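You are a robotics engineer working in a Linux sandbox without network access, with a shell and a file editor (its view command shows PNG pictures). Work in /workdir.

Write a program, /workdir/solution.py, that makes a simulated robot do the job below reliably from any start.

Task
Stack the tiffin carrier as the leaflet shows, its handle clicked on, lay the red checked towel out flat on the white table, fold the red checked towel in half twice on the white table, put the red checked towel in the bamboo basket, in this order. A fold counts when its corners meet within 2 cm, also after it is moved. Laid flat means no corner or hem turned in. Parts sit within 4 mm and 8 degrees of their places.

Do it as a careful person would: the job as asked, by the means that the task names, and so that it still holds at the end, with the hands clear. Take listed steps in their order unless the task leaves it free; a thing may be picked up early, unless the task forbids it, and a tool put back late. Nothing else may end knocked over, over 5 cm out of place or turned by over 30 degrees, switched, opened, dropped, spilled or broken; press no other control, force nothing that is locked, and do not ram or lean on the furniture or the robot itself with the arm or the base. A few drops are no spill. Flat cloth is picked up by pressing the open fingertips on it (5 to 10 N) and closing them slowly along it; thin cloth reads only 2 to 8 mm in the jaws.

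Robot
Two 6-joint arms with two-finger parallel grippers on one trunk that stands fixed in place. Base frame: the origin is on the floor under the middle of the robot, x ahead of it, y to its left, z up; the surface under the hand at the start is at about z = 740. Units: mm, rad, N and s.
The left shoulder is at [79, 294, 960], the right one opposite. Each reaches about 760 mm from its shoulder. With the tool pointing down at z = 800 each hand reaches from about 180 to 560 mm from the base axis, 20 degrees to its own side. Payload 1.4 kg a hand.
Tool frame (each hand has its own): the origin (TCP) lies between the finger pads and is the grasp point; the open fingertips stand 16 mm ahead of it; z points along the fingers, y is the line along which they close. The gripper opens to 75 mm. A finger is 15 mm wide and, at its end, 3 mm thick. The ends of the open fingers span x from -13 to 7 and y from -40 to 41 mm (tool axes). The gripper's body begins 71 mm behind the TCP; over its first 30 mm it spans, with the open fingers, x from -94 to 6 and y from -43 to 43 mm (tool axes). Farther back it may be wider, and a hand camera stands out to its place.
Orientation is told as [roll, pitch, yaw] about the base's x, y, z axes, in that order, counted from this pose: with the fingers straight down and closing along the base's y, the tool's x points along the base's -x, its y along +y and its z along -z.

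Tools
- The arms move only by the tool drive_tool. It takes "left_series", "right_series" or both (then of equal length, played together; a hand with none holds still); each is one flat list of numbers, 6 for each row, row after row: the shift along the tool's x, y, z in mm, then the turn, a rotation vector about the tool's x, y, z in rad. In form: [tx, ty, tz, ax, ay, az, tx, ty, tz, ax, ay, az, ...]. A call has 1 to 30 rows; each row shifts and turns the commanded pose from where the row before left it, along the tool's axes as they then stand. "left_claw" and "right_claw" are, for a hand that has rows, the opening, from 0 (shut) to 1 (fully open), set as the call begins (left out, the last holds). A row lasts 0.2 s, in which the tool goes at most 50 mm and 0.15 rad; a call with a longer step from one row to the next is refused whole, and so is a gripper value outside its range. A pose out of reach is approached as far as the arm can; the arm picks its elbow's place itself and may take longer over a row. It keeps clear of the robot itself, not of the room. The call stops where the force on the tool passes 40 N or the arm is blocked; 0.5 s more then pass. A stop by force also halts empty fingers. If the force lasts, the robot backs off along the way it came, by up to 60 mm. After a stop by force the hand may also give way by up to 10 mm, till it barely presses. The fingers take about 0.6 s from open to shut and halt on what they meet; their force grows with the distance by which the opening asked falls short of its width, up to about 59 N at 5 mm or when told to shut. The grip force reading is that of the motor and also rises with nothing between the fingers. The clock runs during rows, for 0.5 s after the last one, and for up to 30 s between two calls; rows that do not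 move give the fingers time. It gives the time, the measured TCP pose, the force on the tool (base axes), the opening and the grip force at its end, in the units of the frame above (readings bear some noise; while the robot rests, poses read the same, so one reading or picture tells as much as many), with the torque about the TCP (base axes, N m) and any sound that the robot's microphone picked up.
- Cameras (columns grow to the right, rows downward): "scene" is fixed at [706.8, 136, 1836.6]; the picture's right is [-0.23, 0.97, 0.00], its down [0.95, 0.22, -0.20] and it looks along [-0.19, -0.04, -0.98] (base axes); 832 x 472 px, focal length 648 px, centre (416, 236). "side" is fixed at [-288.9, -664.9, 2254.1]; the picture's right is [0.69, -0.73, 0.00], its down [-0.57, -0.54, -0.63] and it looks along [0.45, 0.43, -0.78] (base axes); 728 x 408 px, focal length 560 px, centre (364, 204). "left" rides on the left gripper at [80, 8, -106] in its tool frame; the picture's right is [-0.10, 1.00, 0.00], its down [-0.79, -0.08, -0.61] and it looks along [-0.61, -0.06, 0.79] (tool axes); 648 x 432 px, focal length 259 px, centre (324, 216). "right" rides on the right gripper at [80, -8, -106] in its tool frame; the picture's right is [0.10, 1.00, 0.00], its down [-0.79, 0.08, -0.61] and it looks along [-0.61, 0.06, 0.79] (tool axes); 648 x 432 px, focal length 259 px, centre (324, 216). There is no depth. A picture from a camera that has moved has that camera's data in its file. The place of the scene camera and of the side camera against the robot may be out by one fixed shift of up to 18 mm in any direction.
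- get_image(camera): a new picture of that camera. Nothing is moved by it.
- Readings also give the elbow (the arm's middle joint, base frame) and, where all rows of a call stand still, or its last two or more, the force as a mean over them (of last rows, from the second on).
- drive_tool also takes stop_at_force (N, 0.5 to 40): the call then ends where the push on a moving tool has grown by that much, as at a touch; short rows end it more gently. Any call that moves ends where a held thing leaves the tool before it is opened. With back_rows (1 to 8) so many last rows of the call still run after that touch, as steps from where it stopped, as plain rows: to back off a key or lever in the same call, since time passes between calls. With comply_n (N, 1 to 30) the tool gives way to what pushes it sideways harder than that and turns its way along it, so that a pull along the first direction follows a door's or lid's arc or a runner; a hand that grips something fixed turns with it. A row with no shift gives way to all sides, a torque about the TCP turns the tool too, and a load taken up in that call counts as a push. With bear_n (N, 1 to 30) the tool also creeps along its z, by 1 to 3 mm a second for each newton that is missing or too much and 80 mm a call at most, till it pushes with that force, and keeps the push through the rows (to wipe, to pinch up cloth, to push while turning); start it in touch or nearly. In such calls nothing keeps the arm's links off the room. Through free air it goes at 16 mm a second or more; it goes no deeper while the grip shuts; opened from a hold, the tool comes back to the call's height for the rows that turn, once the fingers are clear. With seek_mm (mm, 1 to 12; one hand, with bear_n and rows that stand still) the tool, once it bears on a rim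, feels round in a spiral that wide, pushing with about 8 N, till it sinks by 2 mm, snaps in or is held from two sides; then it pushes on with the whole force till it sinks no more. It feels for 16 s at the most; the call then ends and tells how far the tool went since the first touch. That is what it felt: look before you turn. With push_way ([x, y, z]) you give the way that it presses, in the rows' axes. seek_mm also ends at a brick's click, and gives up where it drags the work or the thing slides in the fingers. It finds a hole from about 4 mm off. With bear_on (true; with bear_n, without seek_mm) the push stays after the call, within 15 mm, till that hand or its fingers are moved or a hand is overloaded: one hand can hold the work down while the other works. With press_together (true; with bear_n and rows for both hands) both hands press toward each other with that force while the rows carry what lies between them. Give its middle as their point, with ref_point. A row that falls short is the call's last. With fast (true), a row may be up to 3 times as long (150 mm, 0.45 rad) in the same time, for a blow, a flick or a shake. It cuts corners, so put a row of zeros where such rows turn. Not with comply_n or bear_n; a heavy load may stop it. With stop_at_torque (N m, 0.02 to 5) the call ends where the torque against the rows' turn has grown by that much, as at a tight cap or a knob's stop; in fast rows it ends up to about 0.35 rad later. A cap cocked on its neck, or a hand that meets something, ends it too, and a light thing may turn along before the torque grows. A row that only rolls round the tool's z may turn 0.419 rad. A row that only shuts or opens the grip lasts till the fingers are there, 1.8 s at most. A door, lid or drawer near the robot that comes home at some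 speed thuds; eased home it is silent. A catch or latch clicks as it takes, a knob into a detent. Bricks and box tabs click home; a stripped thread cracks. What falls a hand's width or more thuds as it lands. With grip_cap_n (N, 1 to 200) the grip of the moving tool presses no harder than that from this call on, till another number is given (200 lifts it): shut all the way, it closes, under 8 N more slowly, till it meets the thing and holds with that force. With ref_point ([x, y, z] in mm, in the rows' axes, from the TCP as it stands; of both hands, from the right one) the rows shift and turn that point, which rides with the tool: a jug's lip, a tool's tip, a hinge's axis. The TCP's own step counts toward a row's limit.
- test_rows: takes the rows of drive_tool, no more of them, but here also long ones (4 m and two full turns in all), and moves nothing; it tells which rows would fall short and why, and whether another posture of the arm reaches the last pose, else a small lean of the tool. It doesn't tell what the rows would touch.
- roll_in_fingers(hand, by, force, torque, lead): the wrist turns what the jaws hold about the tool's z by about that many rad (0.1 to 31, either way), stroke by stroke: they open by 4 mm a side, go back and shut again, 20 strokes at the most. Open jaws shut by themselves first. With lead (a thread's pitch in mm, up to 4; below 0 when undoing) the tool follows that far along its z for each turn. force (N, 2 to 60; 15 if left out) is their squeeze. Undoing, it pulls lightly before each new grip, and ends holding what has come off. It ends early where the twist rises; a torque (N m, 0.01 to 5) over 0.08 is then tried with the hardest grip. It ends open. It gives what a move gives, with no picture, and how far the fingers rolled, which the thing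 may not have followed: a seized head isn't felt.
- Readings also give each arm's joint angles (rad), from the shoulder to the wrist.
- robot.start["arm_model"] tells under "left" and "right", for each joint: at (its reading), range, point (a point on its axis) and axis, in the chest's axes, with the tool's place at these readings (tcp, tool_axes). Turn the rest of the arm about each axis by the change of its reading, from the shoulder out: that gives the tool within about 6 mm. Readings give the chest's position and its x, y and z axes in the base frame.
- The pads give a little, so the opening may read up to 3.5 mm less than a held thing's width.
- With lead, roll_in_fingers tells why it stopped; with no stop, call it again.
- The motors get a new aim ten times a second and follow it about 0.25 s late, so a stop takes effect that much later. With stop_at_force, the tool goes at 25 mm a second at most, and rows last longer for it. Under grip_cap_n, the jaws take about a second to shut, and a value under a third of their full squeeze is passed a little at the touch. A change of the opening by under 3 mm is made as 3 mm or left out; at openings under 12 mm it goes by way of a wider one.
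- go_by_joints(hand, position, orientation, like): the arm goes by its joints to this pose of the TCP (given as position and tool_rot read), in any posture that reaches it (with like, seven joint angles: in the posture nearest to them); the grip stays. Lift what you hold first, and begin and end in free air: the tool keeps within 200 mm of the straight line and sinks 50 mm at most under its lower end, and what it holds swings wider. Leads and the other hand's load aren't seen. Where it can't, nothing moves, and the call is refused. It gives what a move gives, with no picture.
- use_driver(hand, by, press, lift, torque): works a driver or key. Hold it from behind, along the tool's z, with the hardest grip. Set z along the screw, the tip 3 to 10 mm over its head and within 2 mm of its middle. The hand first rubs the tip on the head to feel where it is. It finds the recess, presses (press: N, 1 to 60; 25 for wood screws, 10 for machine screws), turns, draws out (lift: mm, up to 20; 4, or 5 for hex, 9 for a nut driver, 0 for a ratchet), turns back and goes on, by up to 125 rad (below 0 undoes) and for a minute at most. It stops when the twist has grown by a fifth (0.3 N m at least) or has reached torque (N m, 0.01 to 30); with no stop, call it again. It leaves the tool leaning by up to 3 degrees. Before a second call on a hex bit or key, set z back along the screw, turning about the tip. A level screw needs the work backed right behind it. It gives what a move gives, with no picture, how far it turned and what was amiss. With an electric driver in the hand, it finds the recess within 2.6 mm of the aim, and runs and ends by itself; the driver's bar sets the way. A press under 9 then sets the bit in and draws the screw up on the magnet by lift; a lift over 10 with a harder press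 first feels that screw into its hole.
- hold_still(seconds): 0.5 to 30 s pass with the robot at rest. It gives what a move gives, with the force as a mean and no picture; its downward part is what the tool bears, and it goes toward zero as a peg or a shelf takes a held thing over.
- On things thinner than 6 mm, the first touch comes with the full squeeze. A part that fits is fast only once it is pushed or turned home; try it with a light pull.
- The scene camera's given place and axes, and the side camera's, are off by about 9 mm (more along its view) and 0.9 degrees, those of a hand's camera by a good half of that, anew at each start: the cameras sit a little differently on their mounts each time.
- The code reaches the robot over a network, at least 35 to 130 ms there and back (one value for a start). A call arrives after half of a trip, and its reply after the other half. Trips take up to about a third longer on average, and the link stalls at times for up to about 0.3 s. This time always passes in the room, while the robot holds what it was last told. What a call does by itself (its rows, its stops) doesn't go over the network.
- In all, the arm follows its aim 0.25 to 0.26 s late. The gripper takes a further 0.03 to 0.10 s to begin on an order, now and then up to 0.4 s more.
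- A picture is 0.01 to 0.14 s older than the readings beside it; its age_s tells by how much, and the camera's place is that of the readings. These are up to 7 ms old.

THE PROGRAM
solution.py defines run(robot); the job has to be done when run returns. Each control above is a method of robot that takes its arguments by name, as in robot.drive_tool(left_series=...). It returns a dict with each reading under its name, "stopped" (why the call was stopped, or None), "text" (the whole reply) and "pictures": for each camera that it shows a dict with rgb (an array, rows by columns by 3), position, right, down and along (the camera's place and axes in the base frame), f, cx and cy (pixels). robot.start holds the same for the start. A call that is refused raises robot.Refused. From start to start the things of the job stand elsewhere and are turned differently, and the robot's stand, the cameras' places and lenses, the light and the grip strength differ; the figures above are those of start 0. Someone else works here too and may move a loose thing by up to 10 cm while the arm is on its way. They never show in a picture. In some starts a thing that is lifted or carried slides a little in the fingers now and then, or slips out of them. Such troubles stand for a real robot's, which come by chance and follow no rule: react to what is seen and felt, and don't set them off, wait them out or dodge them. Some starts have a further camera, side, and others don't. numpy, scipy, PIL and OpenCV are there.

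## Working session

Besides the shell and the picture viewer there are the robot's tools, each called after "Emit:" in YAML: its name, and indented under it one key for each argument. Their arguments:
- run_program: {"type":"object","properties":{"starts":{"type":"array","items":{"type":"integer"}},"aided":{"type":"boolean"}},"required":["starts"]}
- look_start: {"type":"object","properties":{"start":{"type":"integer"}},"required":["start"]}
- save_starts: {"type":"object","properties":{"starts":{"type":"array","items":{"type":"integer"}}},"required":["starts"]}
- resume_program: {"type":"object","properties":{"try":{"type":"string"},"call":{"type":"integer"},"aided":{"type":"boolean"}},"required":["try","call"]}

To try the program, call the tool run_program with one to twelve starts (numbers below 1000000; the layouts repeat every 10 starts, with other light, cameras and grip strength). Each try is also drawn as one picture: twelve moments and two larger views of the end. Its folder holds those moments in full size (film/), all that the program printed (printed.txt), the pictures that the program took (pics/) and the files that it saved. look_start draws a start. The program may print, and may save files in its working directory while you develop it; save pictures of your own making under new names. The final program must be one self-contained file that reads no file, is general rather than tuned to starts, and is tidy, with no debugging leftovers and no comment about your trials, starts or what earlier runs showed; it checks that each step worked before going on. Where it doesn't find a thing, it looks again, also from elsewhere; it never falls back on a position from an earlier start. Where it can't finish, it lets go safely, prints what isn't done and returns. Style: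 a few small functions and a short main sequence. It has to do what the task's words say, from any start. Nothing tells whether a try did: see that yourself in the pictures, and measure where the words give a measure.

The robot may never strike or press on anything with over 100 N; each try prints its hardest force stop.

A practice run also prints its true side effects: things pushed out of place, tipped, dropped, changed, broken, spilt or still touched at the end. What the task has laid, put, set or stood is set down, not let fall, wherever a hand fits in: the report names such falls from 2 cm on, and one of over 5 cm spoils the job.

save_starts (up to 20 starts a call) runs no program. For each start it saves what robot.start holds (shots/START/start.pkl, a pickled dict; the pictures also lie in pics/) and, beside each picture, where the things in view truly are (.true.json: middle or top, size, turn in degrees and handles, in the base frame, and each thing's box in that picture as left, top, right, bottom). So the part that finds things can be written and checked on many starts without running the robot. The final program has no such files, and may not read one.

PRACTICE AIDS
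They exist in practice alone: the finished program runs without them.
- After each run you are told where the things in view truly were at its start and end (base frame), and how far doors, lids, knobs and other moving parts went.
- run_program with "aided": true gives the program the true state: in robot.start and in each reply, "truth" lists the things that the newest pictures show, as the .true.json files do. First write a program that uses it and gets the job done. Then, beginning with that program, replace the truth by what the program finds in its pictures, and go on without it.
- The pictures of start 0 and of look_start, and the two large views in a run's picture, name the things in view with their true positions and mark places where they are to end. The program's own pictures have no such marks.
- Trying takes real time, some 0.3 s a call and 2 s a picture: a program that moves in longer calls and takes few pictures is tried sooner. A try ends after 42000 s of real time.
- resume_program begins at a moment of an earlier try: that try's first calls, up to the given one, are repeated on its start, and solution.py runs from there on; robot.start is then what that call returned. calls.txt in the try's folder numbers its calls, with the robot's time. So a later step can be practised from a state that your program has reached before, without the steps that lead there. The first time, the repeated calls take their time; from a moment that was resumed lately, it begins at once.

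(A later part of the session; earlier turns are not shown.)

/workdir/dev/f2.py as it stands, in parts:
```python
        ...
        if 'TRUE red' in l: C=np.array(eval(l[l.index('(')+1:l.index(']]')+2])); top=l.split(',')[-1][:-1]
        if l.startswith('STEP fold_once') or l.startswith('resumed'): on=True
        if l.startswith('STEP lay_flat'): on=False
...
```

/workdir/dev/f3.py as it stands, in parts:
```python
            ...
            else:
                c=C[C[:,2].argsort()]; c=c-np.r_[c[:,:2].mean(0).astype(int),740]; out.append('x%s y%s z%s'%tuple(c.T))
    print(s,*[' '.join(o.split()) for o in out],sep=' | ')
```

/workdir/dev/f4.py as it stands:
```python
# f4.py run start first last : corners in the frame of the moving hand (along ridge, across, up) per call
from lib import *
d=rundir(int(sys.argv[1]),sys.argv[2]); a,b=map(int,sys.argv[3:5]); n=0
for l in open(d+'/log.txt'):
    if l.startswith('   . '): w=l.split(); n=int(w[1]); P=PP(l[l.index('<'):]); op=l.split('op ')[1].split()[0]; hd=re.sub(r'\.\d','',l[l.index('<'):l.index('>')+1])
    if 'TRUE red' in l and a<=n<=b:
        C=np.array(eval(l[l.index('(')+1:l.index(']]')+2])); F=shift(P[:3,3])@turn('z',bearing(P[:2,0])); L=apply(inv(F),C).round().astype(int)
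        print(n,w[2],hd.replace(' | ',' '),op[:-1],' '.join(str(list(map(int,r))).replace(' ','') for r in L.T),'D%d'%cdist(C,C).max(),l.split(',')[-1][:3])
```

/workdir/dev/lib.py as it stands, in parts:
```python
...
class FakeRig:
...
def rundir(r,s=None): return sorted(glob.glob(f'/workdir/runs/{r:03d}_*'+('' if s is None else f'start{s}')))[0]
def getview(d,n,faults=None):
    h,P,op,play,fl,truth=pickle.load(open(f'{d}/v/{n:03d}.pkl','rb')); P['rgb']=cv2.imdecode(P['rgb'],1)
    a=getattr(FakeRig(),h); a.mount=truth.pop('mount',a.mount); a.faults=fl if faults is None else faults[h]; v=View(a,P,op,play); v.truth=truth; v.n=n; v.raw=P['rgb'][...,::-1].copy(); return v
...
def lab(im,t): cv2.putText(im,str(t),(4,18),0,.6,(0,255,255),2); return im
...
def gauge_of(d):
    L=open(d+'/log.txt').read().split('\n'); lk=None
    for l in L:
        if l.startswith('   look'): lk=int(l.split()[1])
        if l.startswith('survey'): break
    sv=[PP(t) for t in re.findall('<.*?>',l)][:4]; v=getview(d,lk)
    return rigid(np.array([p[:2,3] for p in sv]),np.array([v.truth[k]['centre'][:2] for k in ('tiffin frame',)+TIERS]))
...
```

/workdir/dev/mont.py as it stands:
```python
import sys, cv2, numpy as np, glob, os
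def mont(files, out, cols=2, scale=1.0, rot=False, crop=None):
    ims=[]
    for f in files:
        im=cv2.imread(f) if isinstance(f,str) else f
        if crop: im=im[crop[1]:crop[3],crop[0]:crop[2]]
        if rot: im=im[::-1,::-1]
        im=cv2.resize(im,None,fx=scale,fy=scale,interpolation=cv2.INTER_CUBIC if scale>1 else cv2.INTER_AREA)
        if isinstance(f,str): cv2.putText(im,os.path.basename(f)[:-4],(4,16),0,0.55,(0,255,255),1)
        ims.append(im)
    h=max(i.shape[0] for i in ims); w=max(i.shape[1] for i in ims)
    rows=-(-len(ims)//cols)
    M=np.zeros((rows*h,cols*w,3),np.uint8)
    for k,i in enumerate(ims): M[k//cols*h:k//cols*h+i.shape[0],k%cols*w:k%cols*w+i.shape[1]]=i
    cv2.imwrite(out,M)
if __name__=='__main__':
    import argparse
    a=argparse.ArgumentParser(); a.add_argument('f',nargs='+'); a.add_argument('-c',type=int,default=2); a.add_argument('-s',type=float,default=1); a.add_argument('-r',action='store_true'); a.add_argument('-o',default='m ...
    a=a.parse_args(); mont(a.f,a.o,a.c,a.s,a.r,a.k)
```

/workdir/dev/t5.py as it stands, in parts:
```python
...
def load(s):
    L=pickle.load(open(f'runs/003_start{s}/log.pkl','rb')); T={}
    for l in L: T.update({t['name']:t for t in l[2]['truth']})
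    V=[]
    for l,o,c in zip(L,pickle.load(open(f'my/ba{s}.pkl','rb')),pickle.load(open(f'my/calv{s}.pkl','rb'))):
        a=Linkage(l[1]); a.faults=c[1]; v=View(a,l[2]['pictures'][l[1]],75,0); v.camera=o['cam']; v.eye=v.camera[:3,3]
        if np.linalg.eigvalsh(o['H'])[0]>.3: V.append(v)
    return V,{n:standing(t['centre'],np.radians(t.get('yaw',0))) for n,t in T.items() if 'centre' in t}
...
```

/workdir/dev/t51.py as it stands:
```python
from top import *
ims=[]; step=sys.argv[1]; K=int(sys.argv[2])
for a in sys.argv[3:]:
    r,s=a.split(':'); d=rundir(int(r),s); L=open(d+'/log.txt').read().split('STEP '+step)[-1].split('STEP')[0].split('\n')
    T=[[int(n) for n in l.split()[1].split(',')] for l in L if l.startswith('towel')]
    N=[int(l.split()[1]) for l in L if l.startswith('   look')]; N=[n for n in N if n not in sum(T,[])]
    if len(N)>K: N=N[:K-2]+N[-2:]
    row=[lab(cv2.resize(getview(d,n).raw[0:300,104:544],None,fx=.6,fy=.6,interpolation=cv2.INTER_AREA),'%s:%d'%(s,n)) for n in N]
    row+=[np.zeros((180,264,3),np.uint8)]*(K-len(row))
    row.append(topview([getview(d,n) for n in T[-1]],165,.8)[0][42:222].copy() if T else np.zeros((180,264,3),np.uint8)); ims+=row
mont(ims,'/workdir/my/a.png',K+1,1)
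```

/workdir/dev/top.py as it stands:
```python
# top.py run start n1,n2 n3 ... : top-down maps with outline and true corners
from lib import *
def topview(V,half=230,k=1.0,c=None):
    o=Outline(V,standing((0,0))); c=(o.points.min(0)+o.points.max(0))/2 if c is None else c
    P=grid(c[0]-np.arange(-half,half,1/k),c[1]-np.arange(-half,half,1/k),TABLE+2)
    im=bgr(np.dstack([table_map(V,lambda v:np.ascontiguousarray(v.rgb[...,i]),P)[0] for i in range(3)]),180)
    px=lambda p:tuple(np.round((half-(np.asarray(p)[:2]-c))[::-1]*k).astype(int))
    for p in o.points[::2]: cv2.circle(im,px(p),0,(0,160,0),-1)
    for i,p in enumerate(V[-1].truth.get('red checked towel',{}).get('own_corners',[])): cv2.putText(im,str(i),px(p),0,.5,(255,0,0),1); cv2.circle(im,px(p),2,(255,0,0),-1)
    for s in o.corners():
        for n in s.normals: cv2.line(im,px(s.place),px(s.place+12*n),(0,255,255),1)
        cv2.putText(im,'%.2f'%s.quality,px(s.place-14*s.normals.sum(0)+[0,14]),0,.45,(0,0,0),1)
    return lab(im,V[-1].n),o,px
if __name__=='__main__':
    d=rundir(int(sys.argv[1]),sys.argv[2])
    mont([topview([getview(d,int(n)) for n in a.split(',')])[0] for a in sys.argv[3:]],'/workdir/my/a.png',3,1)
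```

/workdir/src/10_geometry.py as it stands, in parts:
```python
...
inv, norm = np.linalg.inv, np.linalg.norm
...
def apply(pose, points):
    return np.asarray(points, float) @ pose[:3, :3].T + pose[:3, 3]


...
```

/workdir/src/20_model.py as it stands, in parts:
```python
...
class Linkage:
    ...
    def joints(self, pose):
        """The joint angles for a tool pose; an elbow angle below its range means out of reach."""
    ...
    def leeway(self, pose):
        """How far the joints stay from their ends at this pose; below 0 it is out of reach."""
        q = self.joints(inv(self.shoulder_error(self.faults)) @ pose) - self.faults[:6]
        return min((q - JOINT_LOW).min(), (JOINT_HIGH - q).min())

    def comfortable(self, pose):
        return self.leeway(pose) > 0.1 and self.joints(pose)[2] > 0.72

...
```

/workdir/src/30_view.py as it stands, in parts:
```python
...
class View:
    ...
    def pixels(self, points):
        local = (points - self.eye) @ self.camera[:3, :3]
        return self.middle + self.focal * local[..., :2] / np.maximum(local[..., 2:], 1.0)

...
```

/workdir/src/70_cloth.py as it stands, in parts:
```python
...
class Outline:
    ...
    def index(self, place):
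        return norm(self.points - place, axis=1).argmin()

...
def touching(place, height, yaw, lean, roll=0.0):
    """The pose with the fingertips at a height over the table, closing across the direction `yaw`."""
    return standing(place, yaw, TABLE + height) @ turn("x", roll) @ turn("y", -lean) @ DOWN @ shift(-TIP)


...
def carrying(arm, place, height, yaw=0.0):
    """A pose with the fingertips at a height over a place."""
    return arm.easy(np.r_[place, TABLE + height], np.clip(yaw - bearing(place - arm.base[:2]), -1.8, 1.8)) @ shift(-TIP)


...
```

```bash
cd /workdir/dev; python3 t51.py fold_again 6 42:64 42:70 42:62 42:68 42:66; python3 f4.py 42 64 656 681;echo; python3 f4.py 42 70 537 560; grep -B7 "^TROUBLE" ../runs/042_start66/log.txt | cut -c1-330
```

```text
661 r <440 -45 738 y-1 p-16 r-0> 3.6 [-113,-109,-110,-104] [170,-158,-159,156] [3,6,10,18] D329 763
662 r <443 -45 742 y-1 p-16 r-0> 3.4 [-117,-111,-112,-108] [169,-158,-160,155] [-2,2,6,14] D329 764
664 r <445 -43 787 y-0 p-16 r-0> 3.4 [-110,-100,-101,-101] [158,-151,-152,145] [-47,-43,-39,-32] D310 804
665 r <446 -42 790 y-0 p-17 r-0> 72.0 [-111,-102,-102,-102] [159,-152,-153,146] [-50,-47,-43,-35] D312 779
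668 r <376 -42 753 y-0 p-17 r-0> 9.6 [-40,-35,-35,-31] [160,-144,-146,147] [-12,-10,-5,3] D306 781
670 r <375 -40 927 y-0 p-16 r-0> 9.6 [-7,16,-35,-21] [84,-73,-22,33] [-186,-183,-141,-145] D158 948
670 r <375 -40 927 y-0 p-16 r-0> 9.6 [-7,16,-35,-21] [84,-73,-22,32] [-186,-183,-142,-145] D158 948
672 r <207 1 932 y89 p-17 r-0> 9.1 [23,82,-21,-21] [41,-23,-22,3] [-268,-246,-146,-149] D144 954
673 r <429 1 754 y90 p-17 r0> 9.1 [-32,92,-25,-42] [188,185,139,151] [-114,-87,-14,-11] D157 779
673 r <429 1 754 y90 p-17 r0> 9.1 [-32,91,-25,-42] [182,182,139,151] [-114,-89,-14,-10] D157 779
675 r <429 1 755 y90 p-17 r0> 20.3 [-33,91,-27,-43] [186,179,141,152] [-118,-91,-15,-10] D159 778
676 r <429 1 859 y90 p-17 r0> 20.3 [-33,91,-26,-43] [184,177,140,151] [-222,-194,-118,-114] D158 778

539 r <509 -80 744 y-1 p-17 r-0> 61.5 [-155,-153,-151,-141] [167,-166,-164,172] [2,-2,-3,-3] D337 759
540 r <507 -80 739 y-1 p-16 r-0> 61.5 [-152,-151,-149,-138] [167,-166,-164,171] [6,2,1,1] D337 759
542 r <506 -80 739 y-0 p-16 r-0> 5.0 [-110,-116,-116,-99] [168,-162,-160,170] [7,4,2,2] D332 764
543 r <508 -78 743 y-1 p-17 r-0> 4.8 [-112,-118,-118,-101] [166,-164,-162,168] [2,-1,-3,-3] D332 767
545 r <507 -78 786 y-0 p-16 r-0> 4.8 [-100,-104,-105,-89] [162,-160,-158,164] [-41,-44,-46,-46] D324 808
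546 r <507 -78 787 y-0 p-16 r-0> 72.0 [-101,-104,-106,-90] [163,-161,-159,165] [-41,-44,-46,-46] D326 792
549 r <442 -79 753 y-1 p-17 r0> 3.5 [-45,-55,-47,-34] [142,-123,-146,145] [-9,-12,-13,-13] D291 796
551 r <442 -79 925 y-1 p-17 r-0> 3.5 [-31,-51,-34,-21] [9,-18,-2,4] [-153,-123,-160,-158] D50 967
551 r <442 -79 925 y-1 p-17 r-0> 3.5 [-31,-51,-34,-21] [12,-16,-1,7] [-153,-123,-161,-158] D51 967
553 r <264 1 930 y89 p-16 r-0> 3.5 [-21,-48,-28,-17] [21,-17,-6,0] [-156,-122,-161,-161] D57 971
554 r <490 5 757 y90 p-17 r-0> 3.5 [-46,-60,-47,-35] [145,106,146,148] [-9,-16,-16,-14] D48 800
556 r <492 6 757 y90 p-17 r-0> 20.5 [-46,-60,-47,-35] [148,108,148,151] [-9,-16,-16,-14] D49 792
557 r <493 5 862 y91 p-19 r-1> 20.5 [-44,-58,-45,-33] [148,110,149,152] [-114,-121,-121,-119] D49 764
      TRUE red checked towel ([[296,-55,768],[291,-55,777],[296,-47,773],[301,-50,769]],07,964)
   look 672 right
   . 673 r t963 n16 <168.3 -1.3 932.9 | y89.3 p-16.9 r-0.5> F [-0.2,-0.9,0.0] op 3.50
      TRUE red checked towel ([[182,-52,775],[184,-54,785],[176,-53,781],[181,-47,775]],06,969)
   . 674 r t964 n22 <163.3 -0.3 859.8 | y90.1 p-17.5 r0.0> F [0.0,0.1,0.1] op 3.50
   !! 674 {'right hand out of reach, approached as far as the arm can': "row 5 (row 5: the arm would meet the robot's body; short by 3.0 mm and 0.0 rad)"}
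      TRUE red checked towel ([[177,-47,701],[178,-50,711],[171,-50,707],[175,-42,701]],07,897)
TROUBLE a hand has not got to its place (fold_again lay_over_edge carry)
```

View /workdir/my/a.png

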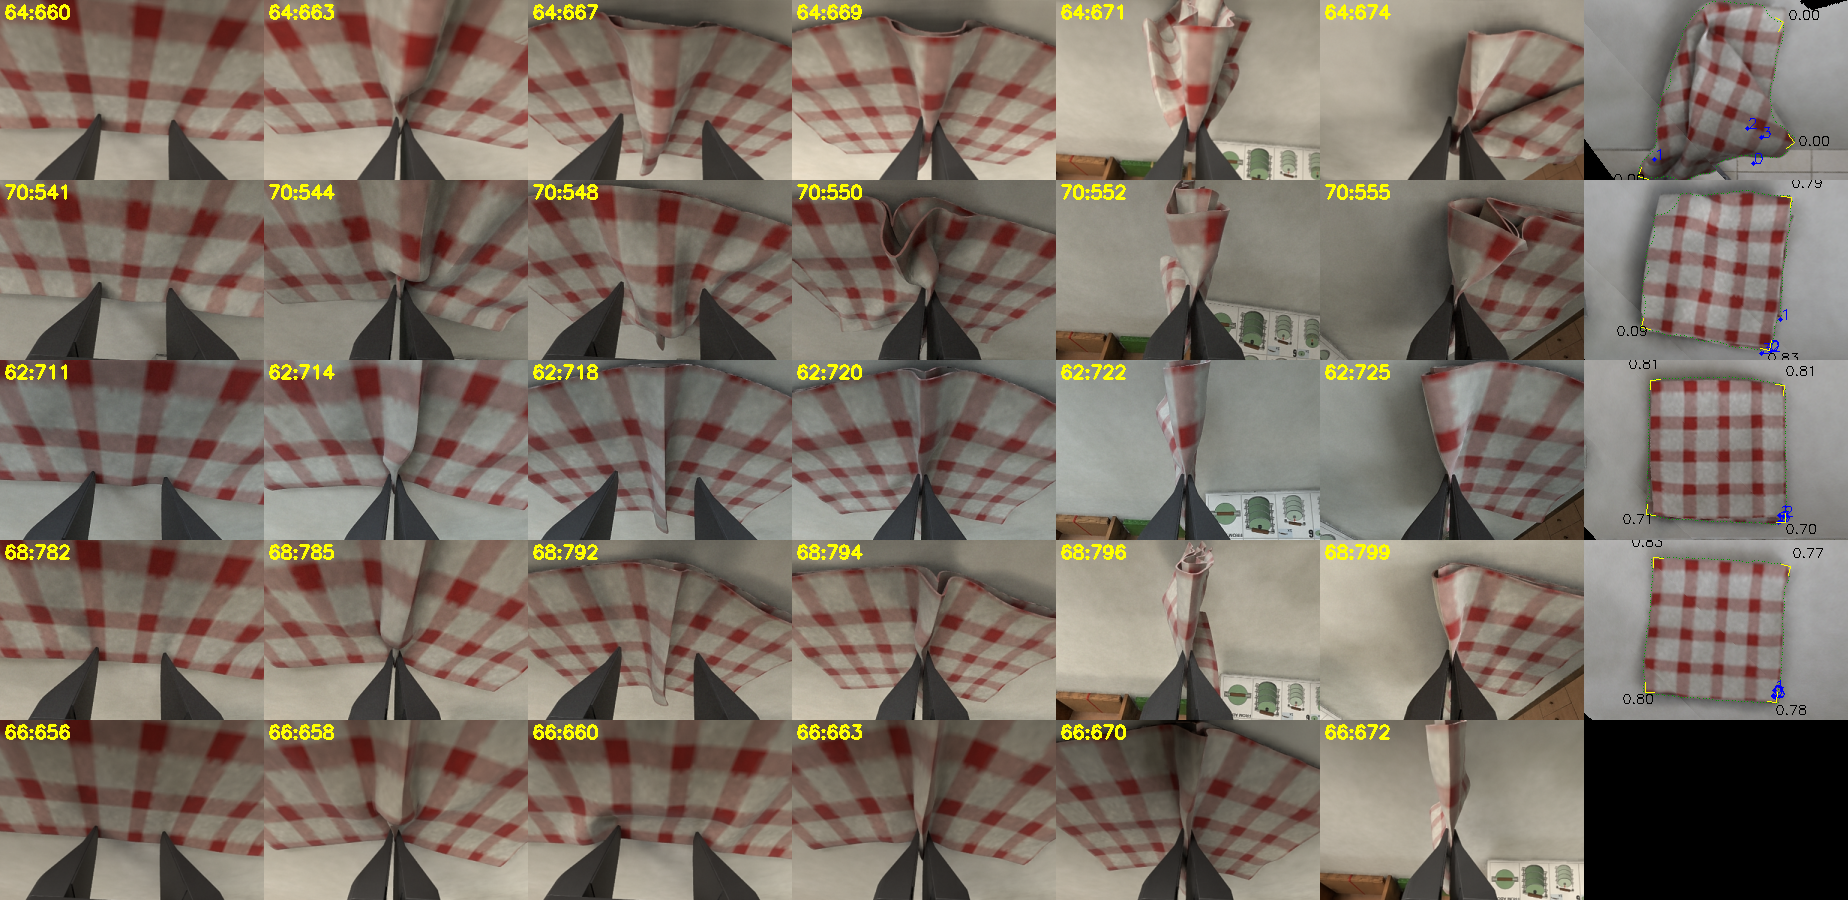

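```bash
cd /workdir/dev; sed -i 's/fx=.6,fy=.6/fx=.6,fy=.6/; s/K+1,1)/K+1,min(1,6\/(K+1)))/' t51.py; python3 t51.py fold_again 8 42:61 42:63 42:65 42:67 42:69 42:71; python3 f4.py 42 65 555 588;echo; python3 f4.py 42 69 579 608
```

```text
562 r <477 -47 737 y-0 p-15 r-1> 5.7 [-83,-100,-98,-81] [176,-152,-153,175] [7,9,5,4] D329 764
563 r <486 -42 742 y-0 p-16 r-0> 5.4 [-96,-100,-97,-94] [174,-155,-155,173] [2,4,0,-1] D329 767
565 r <485 -45 772 y-0 p-16 r-0> 5.4 [-96,-92,-89,-94] [177,-150,-150,176] [-28,-26,-30,-31] D327 792
566 r <485 -45 771 y-0 p-16 r-0> 40.2 [-96,-92,-89,-94] [177,-151,-151,176] [-28,-26,-30,-31] D328 776
570 r <453 -43 753 y-0 p-17 r-0> 3.5 [-59,-58,-55,-58] [157,-150,-150,158] [-9,-8,-13,-13] D308 778
572 r <452 -42 779 y-0 p-17 r-0> 3.5 [-56,-55,-52,-56] [153,-147,-147,154] [-33,-33,-37,-38] D301 802
573 r <452 -42 779 y-0 p-17 r-0> 40.5 [-56,-55,-52,-56] [153,-147,-147,155] [-34,-33,-37,-38] D302 788
576 r <422 -43 754 y-0 p-17 r0> 3.5 [-28,-29,-26,-27] [150,-139,-139,150] [-9,-8,-13,-13] D289 790
578 r <418 -40 931 y-0 p-17 r0> 3.5 [-27,-33,-24,-24] [11,-19,-12,7] [-152,-146,-154,-156] D31 966
578 r <418 -40 931 y-0 p-17 r0> 3.5 [-27,-32,-24,-24] [13,-16,-10,8] [-152,-146,-154,-157] D30 966
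580 r <243 1 928 y88 p-16 r-0> 3.5 [-45,-51,-39,-36] [-10,-25,-21,-12] [-150,-144,-154,-156] D22 960
581 r <466 4 761 y90 p-17 r0> 3.5 [-54,-66,-56,-53] [130,109,118,129] [-14,-20,-19,-20] D25 795
583 r <468 3 759 y90 p-17 r-0> 20.5 [-53,-65,-55,-52] [133,110,120,131] [-12,-18,-17,-18] D26 790
584 r <468 4 863 y91 p-17 r0> 20.5 [-52,-65,-55,-52] [131,111,121,131] [-115,-122,-120,-122] D24 761

584 r <509 -90 741 y0 p-16 r-0> 3.0 [-127,-133,-132,-125] [171,-158,-160,155] [0,1,2,14] D331 767
585 r <510 -90 744 y0 p-16 r-0> 3.0 [-128,-134,-133,-126] [170,-159,-161,154] [-3,-2,-1,11] D331 767
587 r <510 -90 771 y0 p-16 r-0> 3.0 [-126,-128,-126,-123] [170,-155,-157,153] [-30,-30,-28,-16] D327 786
588 r <511 -89 772 y0 p-16 r-0> 40.0 [-127,-129,-128,-125] [169,-157,-159,153] [-32,-32,-30,-18] D328 779
589 r <477 -90 754 y0 p-17 r0> 40.0 [-93,-95,-94,-91] [169,-157,-159,153] [-14,-13,-12,0] D328 778
591 r <476 -90 755 y0 p-17 r0> 3.0 [-91,-83,-81,-88] [167,-141,-142,151] [-14,-13,-12,0] D308 782
593 r <476 -88 778 y0 p-17 r-0> 3.0 [-88,-83,-81,-86] [164,-138,-139,148] [-37,-35,-34,-23] D302 805
594 r <476 -89 778 y0 p-17 r-0> 40.0 [-88,-83,-81,-86] [164,-138,-139,148] [-38,-36,-34,-24] D303 786
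595 r <444 -88 755 y0 p-17 r0> 40.0 [-57,-50,-48,-55] [162,-140,-141,146] [-14,-12,-11,0] D303 785
597 r <443 -88 755 y0 p-17 r0> 3.5 [-57,-57,-56,-55] [160,-130,-131,144] [-14,-12,-11,0] D291 790
599 r <440 -89 928 y0 p-16 r-0> 3.5 [-55,-58,-61,-51] [13,0,-15,28] [-172,-138,-133,-152] D48 961
599 r <440 -89 928 y0 p-16 r-0> 3.5 [-56,-57,-61,-52] [11,2,-10,27] [-171,-138,-134,-152] D42 961
601 r <268 1 931 y89 p-17 r-0> 3.5 [-51,-55,-58,-47] [15,5,-5,31] [-171,-137,-131,-151] D45 965
602 r <492 4 760 y90 p-17 r0> 3.5 [-75,-74,-74,-69] [156,121,112,141] [-19,-18,-19,-4] D44 793
604 r <492 4 756 y90 p-17 r0> 20.5 [-73,-73,-74,-68] [157,122,112,142] [-16,-15,-16,-1] D45 783
605 r <492 3 858 y91 p-18 r-1> 20.5 [-70,-70,-71,-64] [157,122,113,142] [-117,-116,-117,-102] D44 759
```

View /workdir/my/a.png

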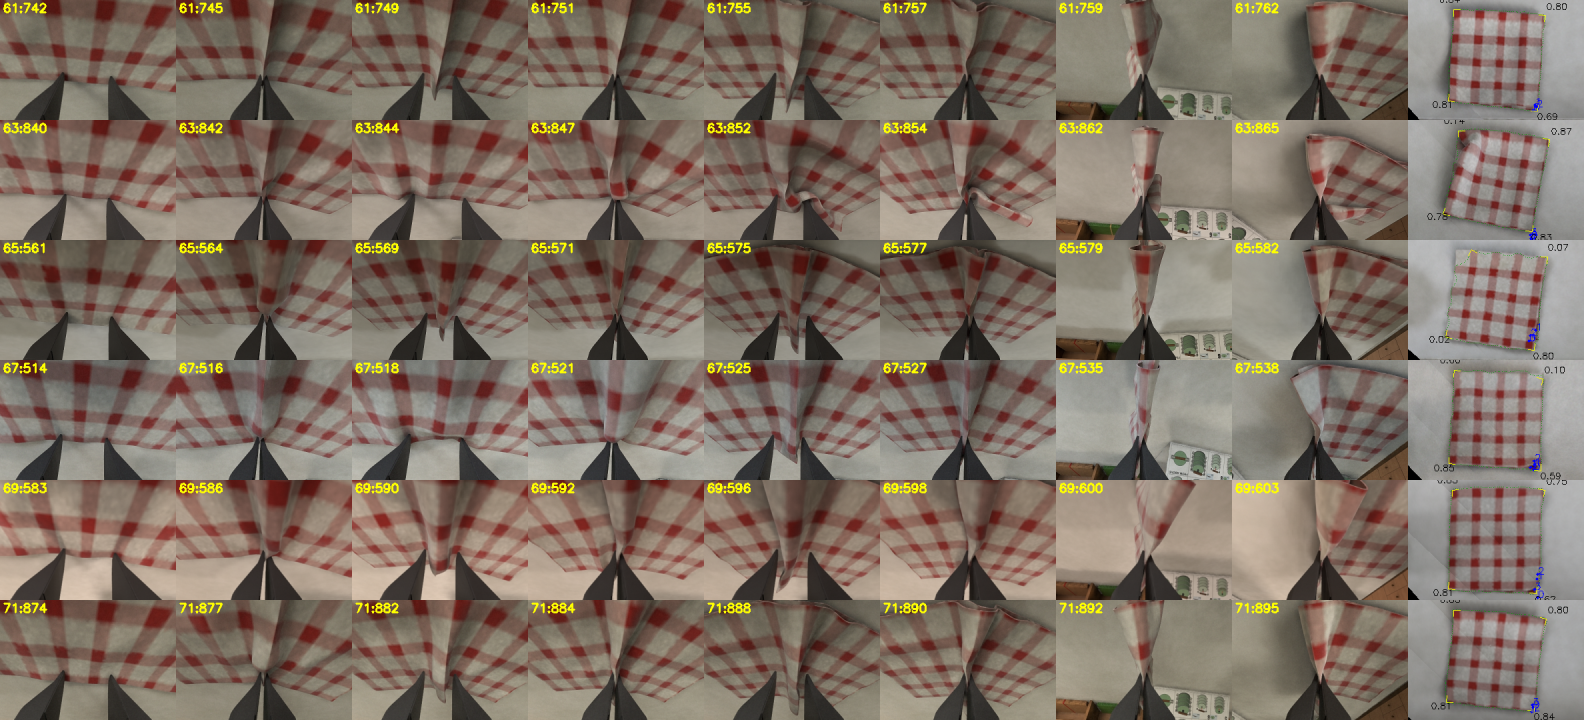

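```bash
cd /workdir/dev; cat > f5.py <<'E'
# f5.py run start...: corner heights (NL NR FL FR as they lay flat) at flat, strip, packet, basket + offsets
from lib import *
for s in sys.argv[2:]:
    d=rundir(int(sys.argv[1]),s); out=[]; o=None
    for l in open(d+'/log.txt'):
        if 'TRUE red' in l: C=np.array(eval(l[l.index('(')+1:l.index(']]')+2]))
        if l.startswith('STEP fold_once'):
            o=[(C[:,:2]@w).argmax() for w in ((-1,1),(-1,-1),(1,1),(1,-1))]; c=C[o]
            out=['z%s sides%s'%(c[:,2]-740,np.array([norm((c[i]-c[j])[:2]) for i,j in ((0,1),(2,3),(0,2),(1,3))]).astype(int))]
        if l.startswith('FOLD') and o:
            c=C[o]
            if cdist(C,C).max()>250: out.append('z%s near-far L%s R%s'%(c[:,2]-740,(c[0]-c[2])[:2],(c[1]-c[3])[:2]))
            else: c=c[[1,3,2,0]]; c=c-np.r_[c[:,:2].mean(0).astype(int),740]; out.append('x%s y%s z%s'%tuple(c.T))
    print(s,*[' '.join(o.split()).replace('[ ','[') for o in out],sep=' | ')
E
python3 f5.py 42 61 62 63 64 65 66 67 68 69 70 71;  python3 f5.py 41 51 53 55 56 59 60 72 74
cat > t57.py <<'E'
# strips at FOLD 1, left end
from top import *
ims=[]
for s in sys.argv[2:]:
    d=rundir(int(sys.argv[1]),s); L=open(d+'/log.txt').read().split('STEP fold_once')[-1].split('STEP')[0].split('\n')
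    N=[int(l.split()[1]) for l in L if l.startswith('close')]; T=[int(l.split()[1].split(',')[-1]) for l in L if l.startswith('towel')]
    for n,w in ((N[3],(-1,1)),(N[4],(1,1)),(T[-1],(-1,1))):
        v=getview(d,n); C=np.array(v.truth['red checked towel']['own_corners']); c=C[(C[:,:2]@w).argmax()]; c=apply(inv(gauge_of(d)),c)
        im=cv2.getRectSubPix(v.raw,(80,70),tuple(map(float,v.pixels(c)))); ims.append(lab(cv2.resize(im,None,fx=2.6,fy=2.6,interpolation=cv2.INTER_CUBIC),'%s:%d'%(s,n)))
mont(ims,'/workdir/my/a.png',6,1)
E
python3 t57.py 42 62 64 68 69 70 67
```

```text
61 | z[1 1 1 5] sides[335 337 334 337] | z[3 2 1 1] near-far L[-4 -1] R[-2 3] | x[6 -4 -4 3] y[-1 2 2 -4] z[1 3 5 7] | x[43 -77 -48 83] y[50 -22 -12 -14] z[5 10 5 5]
62 | z[11 1 1 6] sides[335 337 331 336] | z[11 4 3 1] near-far L[-3 -3] R[0 1] | x[5 -4 -3 4] y[1 2 -1 -4] z[1 2 5 17] | x[-10 -3 2 13] y[6 4 1 -9] z[17 13 6 5]
63 | z[6 5 1 1] sides[330 336 337 324] | z[9 12 3 7] near-far L[-7 -2] R[-2 2] | x[7 0 -4 -3] y[0 -2 0 -1] z[1 2 10 14]
64 | z[14 4 2 1] sides[325 330 327 336] | z[16 7 1 2] near-far L[10 -12] R[-5 -1] | x[24 -14 -20 13] y[-24 93 -31 -41] z[1 -75 -102 6]
65 | z[3 4 2 1] sides[334 335 335 332] | z[4 6 1 1] near-far L[-6 2] R[-3 1] | x[13 3 -7 -7] y[-9 1 4 4] z[1 3 1 8] | x[-12 3 1 9] y[12 0 1 -10] z[21 13 11 5]
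66 | z[1 1 9 1] sides[337 333 336 337] | z[3 2 1 1] near-far L[-5 0] R[-1 1]
67 | z[13 1 1 3] sides[335 333 332 336] | z[15 1 1 1] near-far L[3 -2] R[-5 2] | x[10 -3 -6 2] y[-2 5 -1 -2] z[1 2 4 18] | x[5 2 1 -6] y[1 7 5 -11] z[8 6 5 5]
68 | z[9 1 5 4] sides[336 330 333 337] | z[10 2 1 1] near-far L[-4 0] R[-2 2] | x[6 -1 -3 -2] y[-1 1 -2 0] z[1 2 4 14] | x[-10 -1 1 11] y[6 3 2 -10] z[8 6 5 5]
69 | z[13 1 1 1] sides[327 336 324 337] | z[15 3 1 1] near-far L[0 -16] R[-2 -4] | x[21 12 -23 -8] y[-2 -1 -2 4] z[1 2 1 16] | x[5 0 -4 1] y[-13 -11 19 8] z[12 12 10 5]
70 | z[5 1 1 1] sides[338 330 337 336] | z[6 2 1 1] near-far L[-14 -4] R[-2 -2] | x[31 -9 -12 -8] y[-13 -1 11 0] z[1 1 3 8] | x[73 -107 -66 100] y[42 -30 -43 32] z[6 11 15 5]
71 | z[1 17 1 1] sides[329 334 332 333] | z[2 17 1 1] near-far L[-5 3] R[4 7] | x[7 3 -5 -4] y[0 -1 1 -1] z[1 3 3 4] | x[1 10 4 -15] y[8 4 2 -12] z[21 6 5 5]
51 | z[3 1 1 2] sides[330 332 333 335] | z[3 4 1 1] near-far L[-2 -2] R[-3 2] | x[9 -3 -5 1] y[-6 0 3 1] z[1 3 4 8]
53 | z[2 1 1 1] sides[333 336 337 334] | z[4 1 1 1] near-far L[-5 -5] R[-4 0]
55 | z[1 1 2 1] sides[337 330 334 338] | z[2 3 1 1] near-far L[-6 3] R[-1 3]
56 | z[4 1 1 1] sides[334 336 335 336] | z[5 2 3 1] near-far L[2 0] R[-5 3] | x[53 -19 -22 -12] y[1 -37 -45 79] z[1 1 1 25]
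59 | z[1 1 1 3] sides[337 333 336 336] | z[3 6 1 1] near-far L[-4 0] R[0 1] | x[8 4 -7 -5] y[-1 -5 3 2] z[1 4 5 6] | x[-2 -6 4 6] y[-12 1 -14 27] z[13 5 6 5]
60 | z[7 1 1 1] sides[338 332 335 333] | z[5 4 1 3] near-far L[-2 -1] R[-2 1] | x[16 -6 -11 4] y[-6 -1 2 4] z[1 1 6 10]
72 | z[2 1 1 6] sides[335 334 334 337] | z[2 4 1 1] near-far L[-10 -2] R[-1 2] | x[7 -4 -2 1] y[1 0 1 -5] z[1 3 5 7]
74 | z[1 1 2 1] sides[335 333 336 336] | z[1 4 1 4] near-far L[-8 -3] R[-2 4] | x[6 -3 -2 1] y[4 6 -6 -6] z[1 1 2 4]
```

View /workdir/my/a.png

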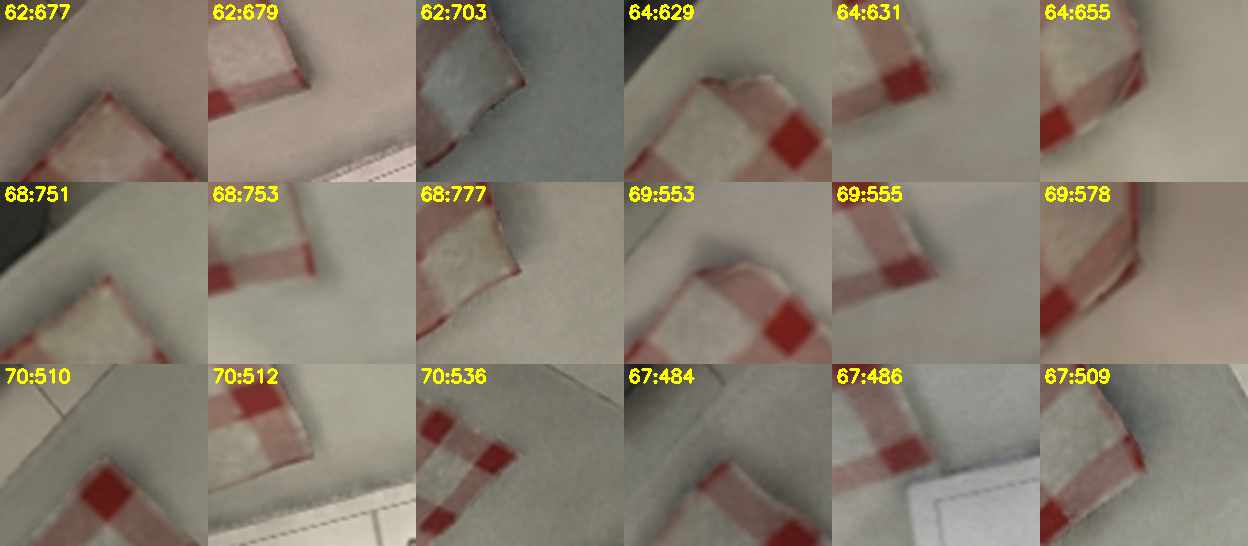

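```bash
cd /workdir/dev; for s in 61 62 65 67 68 69 70 71; do echo $s $(grep "^basket" ../runs/042_start$s/log.txt | sed 's/ 740.0 |//; s/ p0.*//') $(grep "^STATE" ../runs/042_start$s/log.txt | tail -4|cut -c7-) $(grep "^real" ../runs/042_start$s/log.txt); done; grep -B4 "^TROUBLE.*drag" ../runs/042_start68/log.txt | cut -c1-200; grep -B14 "^TROUBLE.*drag" ../runs/042_start68/log.txt | grep "^close\|^towel"| cut -c1-200
cat > /tmp/r.py <<'E'
from lib import *
rig=FakeRig(); L,R=rig.arms
for x in (470,490,510):
  for y in (0,20,40):
    o=[]
    for yaw in (80,90,100):
        l=next((l for l in np.arange(0,.8,.05) if L.comfortable(touching((x+10,y),7,np.radians(yaw-180),l))),9)
        r=next((r for r in sorted(np.arange(-.9,.91,.06),key=abs) if R.comfortable(touching((x,y),12,np.radians(yaw),.3,r))),9)
        o.append('%.2f/%.2f'%(l,r))
    print(x,y,*o)
E
PYTHONPATH=. python3 /tmp/r.py
```

```text
61 basket 0.76 <492.0 536.0 y-7.2 basket 0.42 <496.0 540.0 y-7.2 694 737 772 800 real 2725.34
62 basket 0.76 <480.0 470.0 y8.9 basket 0.48 <478.0 470.0 y8.9 656 703 735 761 real 2217.29
65 basket 0.78 <466.0 582.0 y-2.6 basket 0.44 <468.0 584.0 y-3.7 504 554 592 627 real 1746.22
67 basket 0.74 <454.0 522.0 y-1.5 basket 0.44 <456.0 524.0 y-2.6 467 509 548 581 real 1719.38
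68 basket 0.78 <466.0 596.0 y13.4 basket 0.46 <468.0 602.0 y14.6 734 777 809 844 real 2420.26
69 basket 0.70 <466.0 460.0 y2.0 basket 0.46 <466.0 464.0 y3.1 536 578 613 646 real 1773.86
70 basket 0.62 <530.0 492.0 y-2.6 basket 0.37 <538.0 494.0 y-3.7 492 536 565 597 real 1885.54
71 basket 0.77 <492.0 536.0 y-7.2 basket 0.49 <496.0 540.0 y-7.2 819 868 905 937 real 3170.40
close 503 ([562.4,-192.4] 0.83) ([549.6,148.3] 0.82)
   . 504 l t705 n16 <544.7 124.8 793.4 | y-73.8 p-3.7 r5.1> F [-6.6,3.4,-0.9] op 0.00
   . 505 l t706 n4 <540.1 123.2 753.9 | y-74.7 p-3.6 r4.6> F [-0.7,-0.4,0.0] op 0.00
   . 506 l t707 n1 <539.5 122.5 747.9 | y-74.8 p-3.4 r4.4> F [-1.7,0.5,0.1] op 0.00
TROUBLE the right hand finds no free way (lay_flat smooth_out drag travel)
--
close 605 ([553.3,155.4] 0.82) ([568.5,-184.9] 0.75)
   . 606 l t862 n18 <550.5 129.9 796.1 | y-74.1 p-3.4 r5.6> F [-5.8,2.5,-0.2] op 0.00
   . 607 l t864 n4 <544.5 124.6 749.3 | y-74.8 p-3.2 r4.9> F [-1.3,0.7,1.0] op 0.00
   . 608 r t867 n11 <553.4 -167.2 784.3 | y74.7 p-3.2 r-4.6> F [-4.9,-2.1,-0.3] op 0.00
TROUBLE a move is out of reach (lay_flat smooth_out drag move run drive)
towel 489,491,493,495 ([550.0,142.7] 0.88) ([560.8,-194.9] 0.87) ([302.8,-195.7] 0.80) ([332.2,137.5] 0.03)
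close 499 ([567.0,-197.8] 0.94) ([556.0,139.3] 0.86)
close 503 ([562.4,-192.4] 0.83) ([549.6,148.3] 0.82)
towel 591,593,595,597 ([553.6,152.6] 0.85) ([569.0,-186.6] 0.69) ([297.9,-194.6] 0.58) ([336.0,142.4] 0.00) ([303.1,109.5] 0.00)
close 601 ([557.8,142.6] 0.82) ([574.1,-190.0] 0.41)
close 605 ([553.3,155.4] 0.82) ([568.5,-184.9] 0.75)Traceback (most recent call last):
  File "/tmp/r.py", line 1, in <module>
    from lib import *
  File "/workdir/dev/lib.py", line 3, in <module>
    for _f in sorted(glob.glob('/workdir/src/*.py')): exec(compile(open(_f).read(),_f,'exec'))
                                                      ~~~~^^^^^^^^^^^^^^^^^^^^^^^^^^^^^^^^^^^^
  File "/workdir/src/10_geometry.py", line 10, in <module>
    import cv2
ModuleNotFoundError: No module named 'cv2'
```

```bash
cd /workdir/dev; cp /tmp/r.py t58.py; python3 t58.py; cat > t59.py <<'E'
from lib import *
d=rundir(42,68); S=pickle.load(open(d+'/state597.pkl','rb')); rig=FakeRig(); L,R=rig.arms; R.faults=S['faults'][1]; print(np.degrees(R.faults[:6]))
for h in (50,8,-7):
  for p in ((558,-174),(546,-176)):
    P=carrying(R,np.array(p),h,1.3); print(h,R.joints(P),R.leeway(P),P[:3,3])
E
python3 t59.py
```

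```text
470 0 0.20/-0.00 0.20/-0.00 0.20/-0.00
470 20 0.10/-0.00 0.10/-0.00 0.15/-0.00
470 40 0.00/-0.00 0.05/-0.00 0.05/-0.00
490 0 0.35/-0.00 0.30/-0.00 0.30/-0.00
490 20 0.25/-0.00 0.25/-0.00 0.25/-0.06
490 40 0.15/-0.06 0.15/-0.06 0.15/-0.12
510 0 0.55/-0.06 0.45/-0.06 0.40/-0.06
510 20 0.45/-0.12 0.35/-0.12 0.35/-0.12
510 40 0.30/-0.18 0.30/-0.18 0.25/-0.18Traceback (most recent call last):
  File "/workdir/dev/t59.py", line 2, in <module>
    d=rundir(42,68); S=pickle.load(open(d+'/state597.pkl','rb')); rig=FakeRig(); L,R=rig.arms; R.faults=S['faults'][1]; print(np.degrees(R.faults[:6]))
                                   ~~~~^^^^^^^^^^^^^^^^^^^^^^^^
FileNotFoundError: [Errno 2] No such file or directory: '/workdir/runs/042_start68/state597.pkl'
```

```bash
cd /workdir/dev; ls ../runs/042_start68/ ../runs/042_start6[579] | tr '\n' ' '; sed -i 's/state597/state777/' t59.py; python3 t59.py 2>&1 | tail -8
```

```text
../runs/042_start65: calls.txt film film.png log.txt pics printed.txt solution.py state287.pkl state294.pkl state392.pkl state437.pkl state504.pkl state554.pkl state592.pkl state627.pkl v  ../runs/042_start67: calls.txt film film.png log.txt pics printed.txt solution.py state265.pkl state270.pkl state316.pkl state368.pkl state406.pkl state467.pkl state509.pkl state548.pkl state581.pkl v  ../runs/042_start68/: calls.txt film film.png log.txt pics printed.txt solution.py state341.pkl state346.pkl state416.pkl state458.pkl state520.pkl state561.pkl state625.pkl state667.pkl state734.pkl state777.pkl state809.pkl state844.pkl v  ../runs/042_start69: calls.txt film film.png log.txt pics printed.txt solution.py state341.pkl state346.pkl state433.pkl state474.pkl state536.pkl state578.pkl state613.pkl state646.pkl v [-0.    0.03 -0.12 -0.4   0.08 -0.7 ]
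50 [ 0.33  1.16  0.72  1.16 -0.01  0.97] 0.07786683873815892 [ 557.78 -169.58  806.17]
50 [ 0.33  1.17  0.7   1.22 -0.    0.97] 0.05129334498168292 [ 546.56 -171.38  806.1 ]
8 [ 0.33  1.21  0.8   1.04 -0.01  0.97] 0.22537786985531516 [ 557.78 -169.58  764.17]
8 [ 0.33  1.21  0.79  1.09 -0.    0.97] 0.2089545443268095 [ 546.56 -171.38  764.1 ]
-7 [ 0.33  1.23  0.82  1.   -0.01  0.97] 0.25029682686077004 [ 557.78 -169.58  749.17]
-7 [ 0.33  1.23  0.81  1.05 -0.    0.97] 0.2347197212170169 [ 546.56 -171.38  749.1 ]
```

```bash
cd /workdir; grep -n "comfortable\|\.easy(" src/*.py | cut -c1-170
```

```text
src/20_model.py:85:    def comfortable(self, pose):
src/20_model.py:97:            if self.comfortable(pose):
src/60_tiffin.py:63:        arm.run(arm.sweep(arm.pose, arm.easy((x, y, TABLE + 225 + 35 * arm.side), spin, roll, lean)), claw=75)
src/60_tiffin.py:104:    arm.run(arm.sweep(arm.pose, arm.easy((280, 400 * arm.side, TABLE + 260))))
src/60_tiffin.py:194:        arm.run(arm.sweep(arm.pose, arm.easy(np.r_[pose[:2, 3], TABLE + 130], spin, least=0.1)))
src/60_tiffin.py:361:        arm.run(arm.sweep(arm.pose, arm.easy(point, spin)), claw=75)
src/70_cloth.py:100:    travel(arm, next(filter(arm.comfortable, poses), poses[-1]), scene.around(arm), claw=0)
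src/70_cloth.py:142:                and arm.comfortable(pose) and arm.clearance(pose, obstacles) > 12):
src/70_cloth.py:197:    return arm.easy(np.r_[place, TABLE + height], np.clip(yaw - bearing(place - arm.base[:2]), -1.8, 1.8)) @ shift(-TIP)
src/70_cloth.py:204:        if arm.comfortable(pose) and arm.clearance(pose, scene.obstacles()) > 12:
src/80_towel.py:283:    lean = next((lean for lean in np.arange(RIDGE_LEAN, 0.71, 0.05) if arm.comfortable(touching(place, 7, yaw, lean))), None)
```

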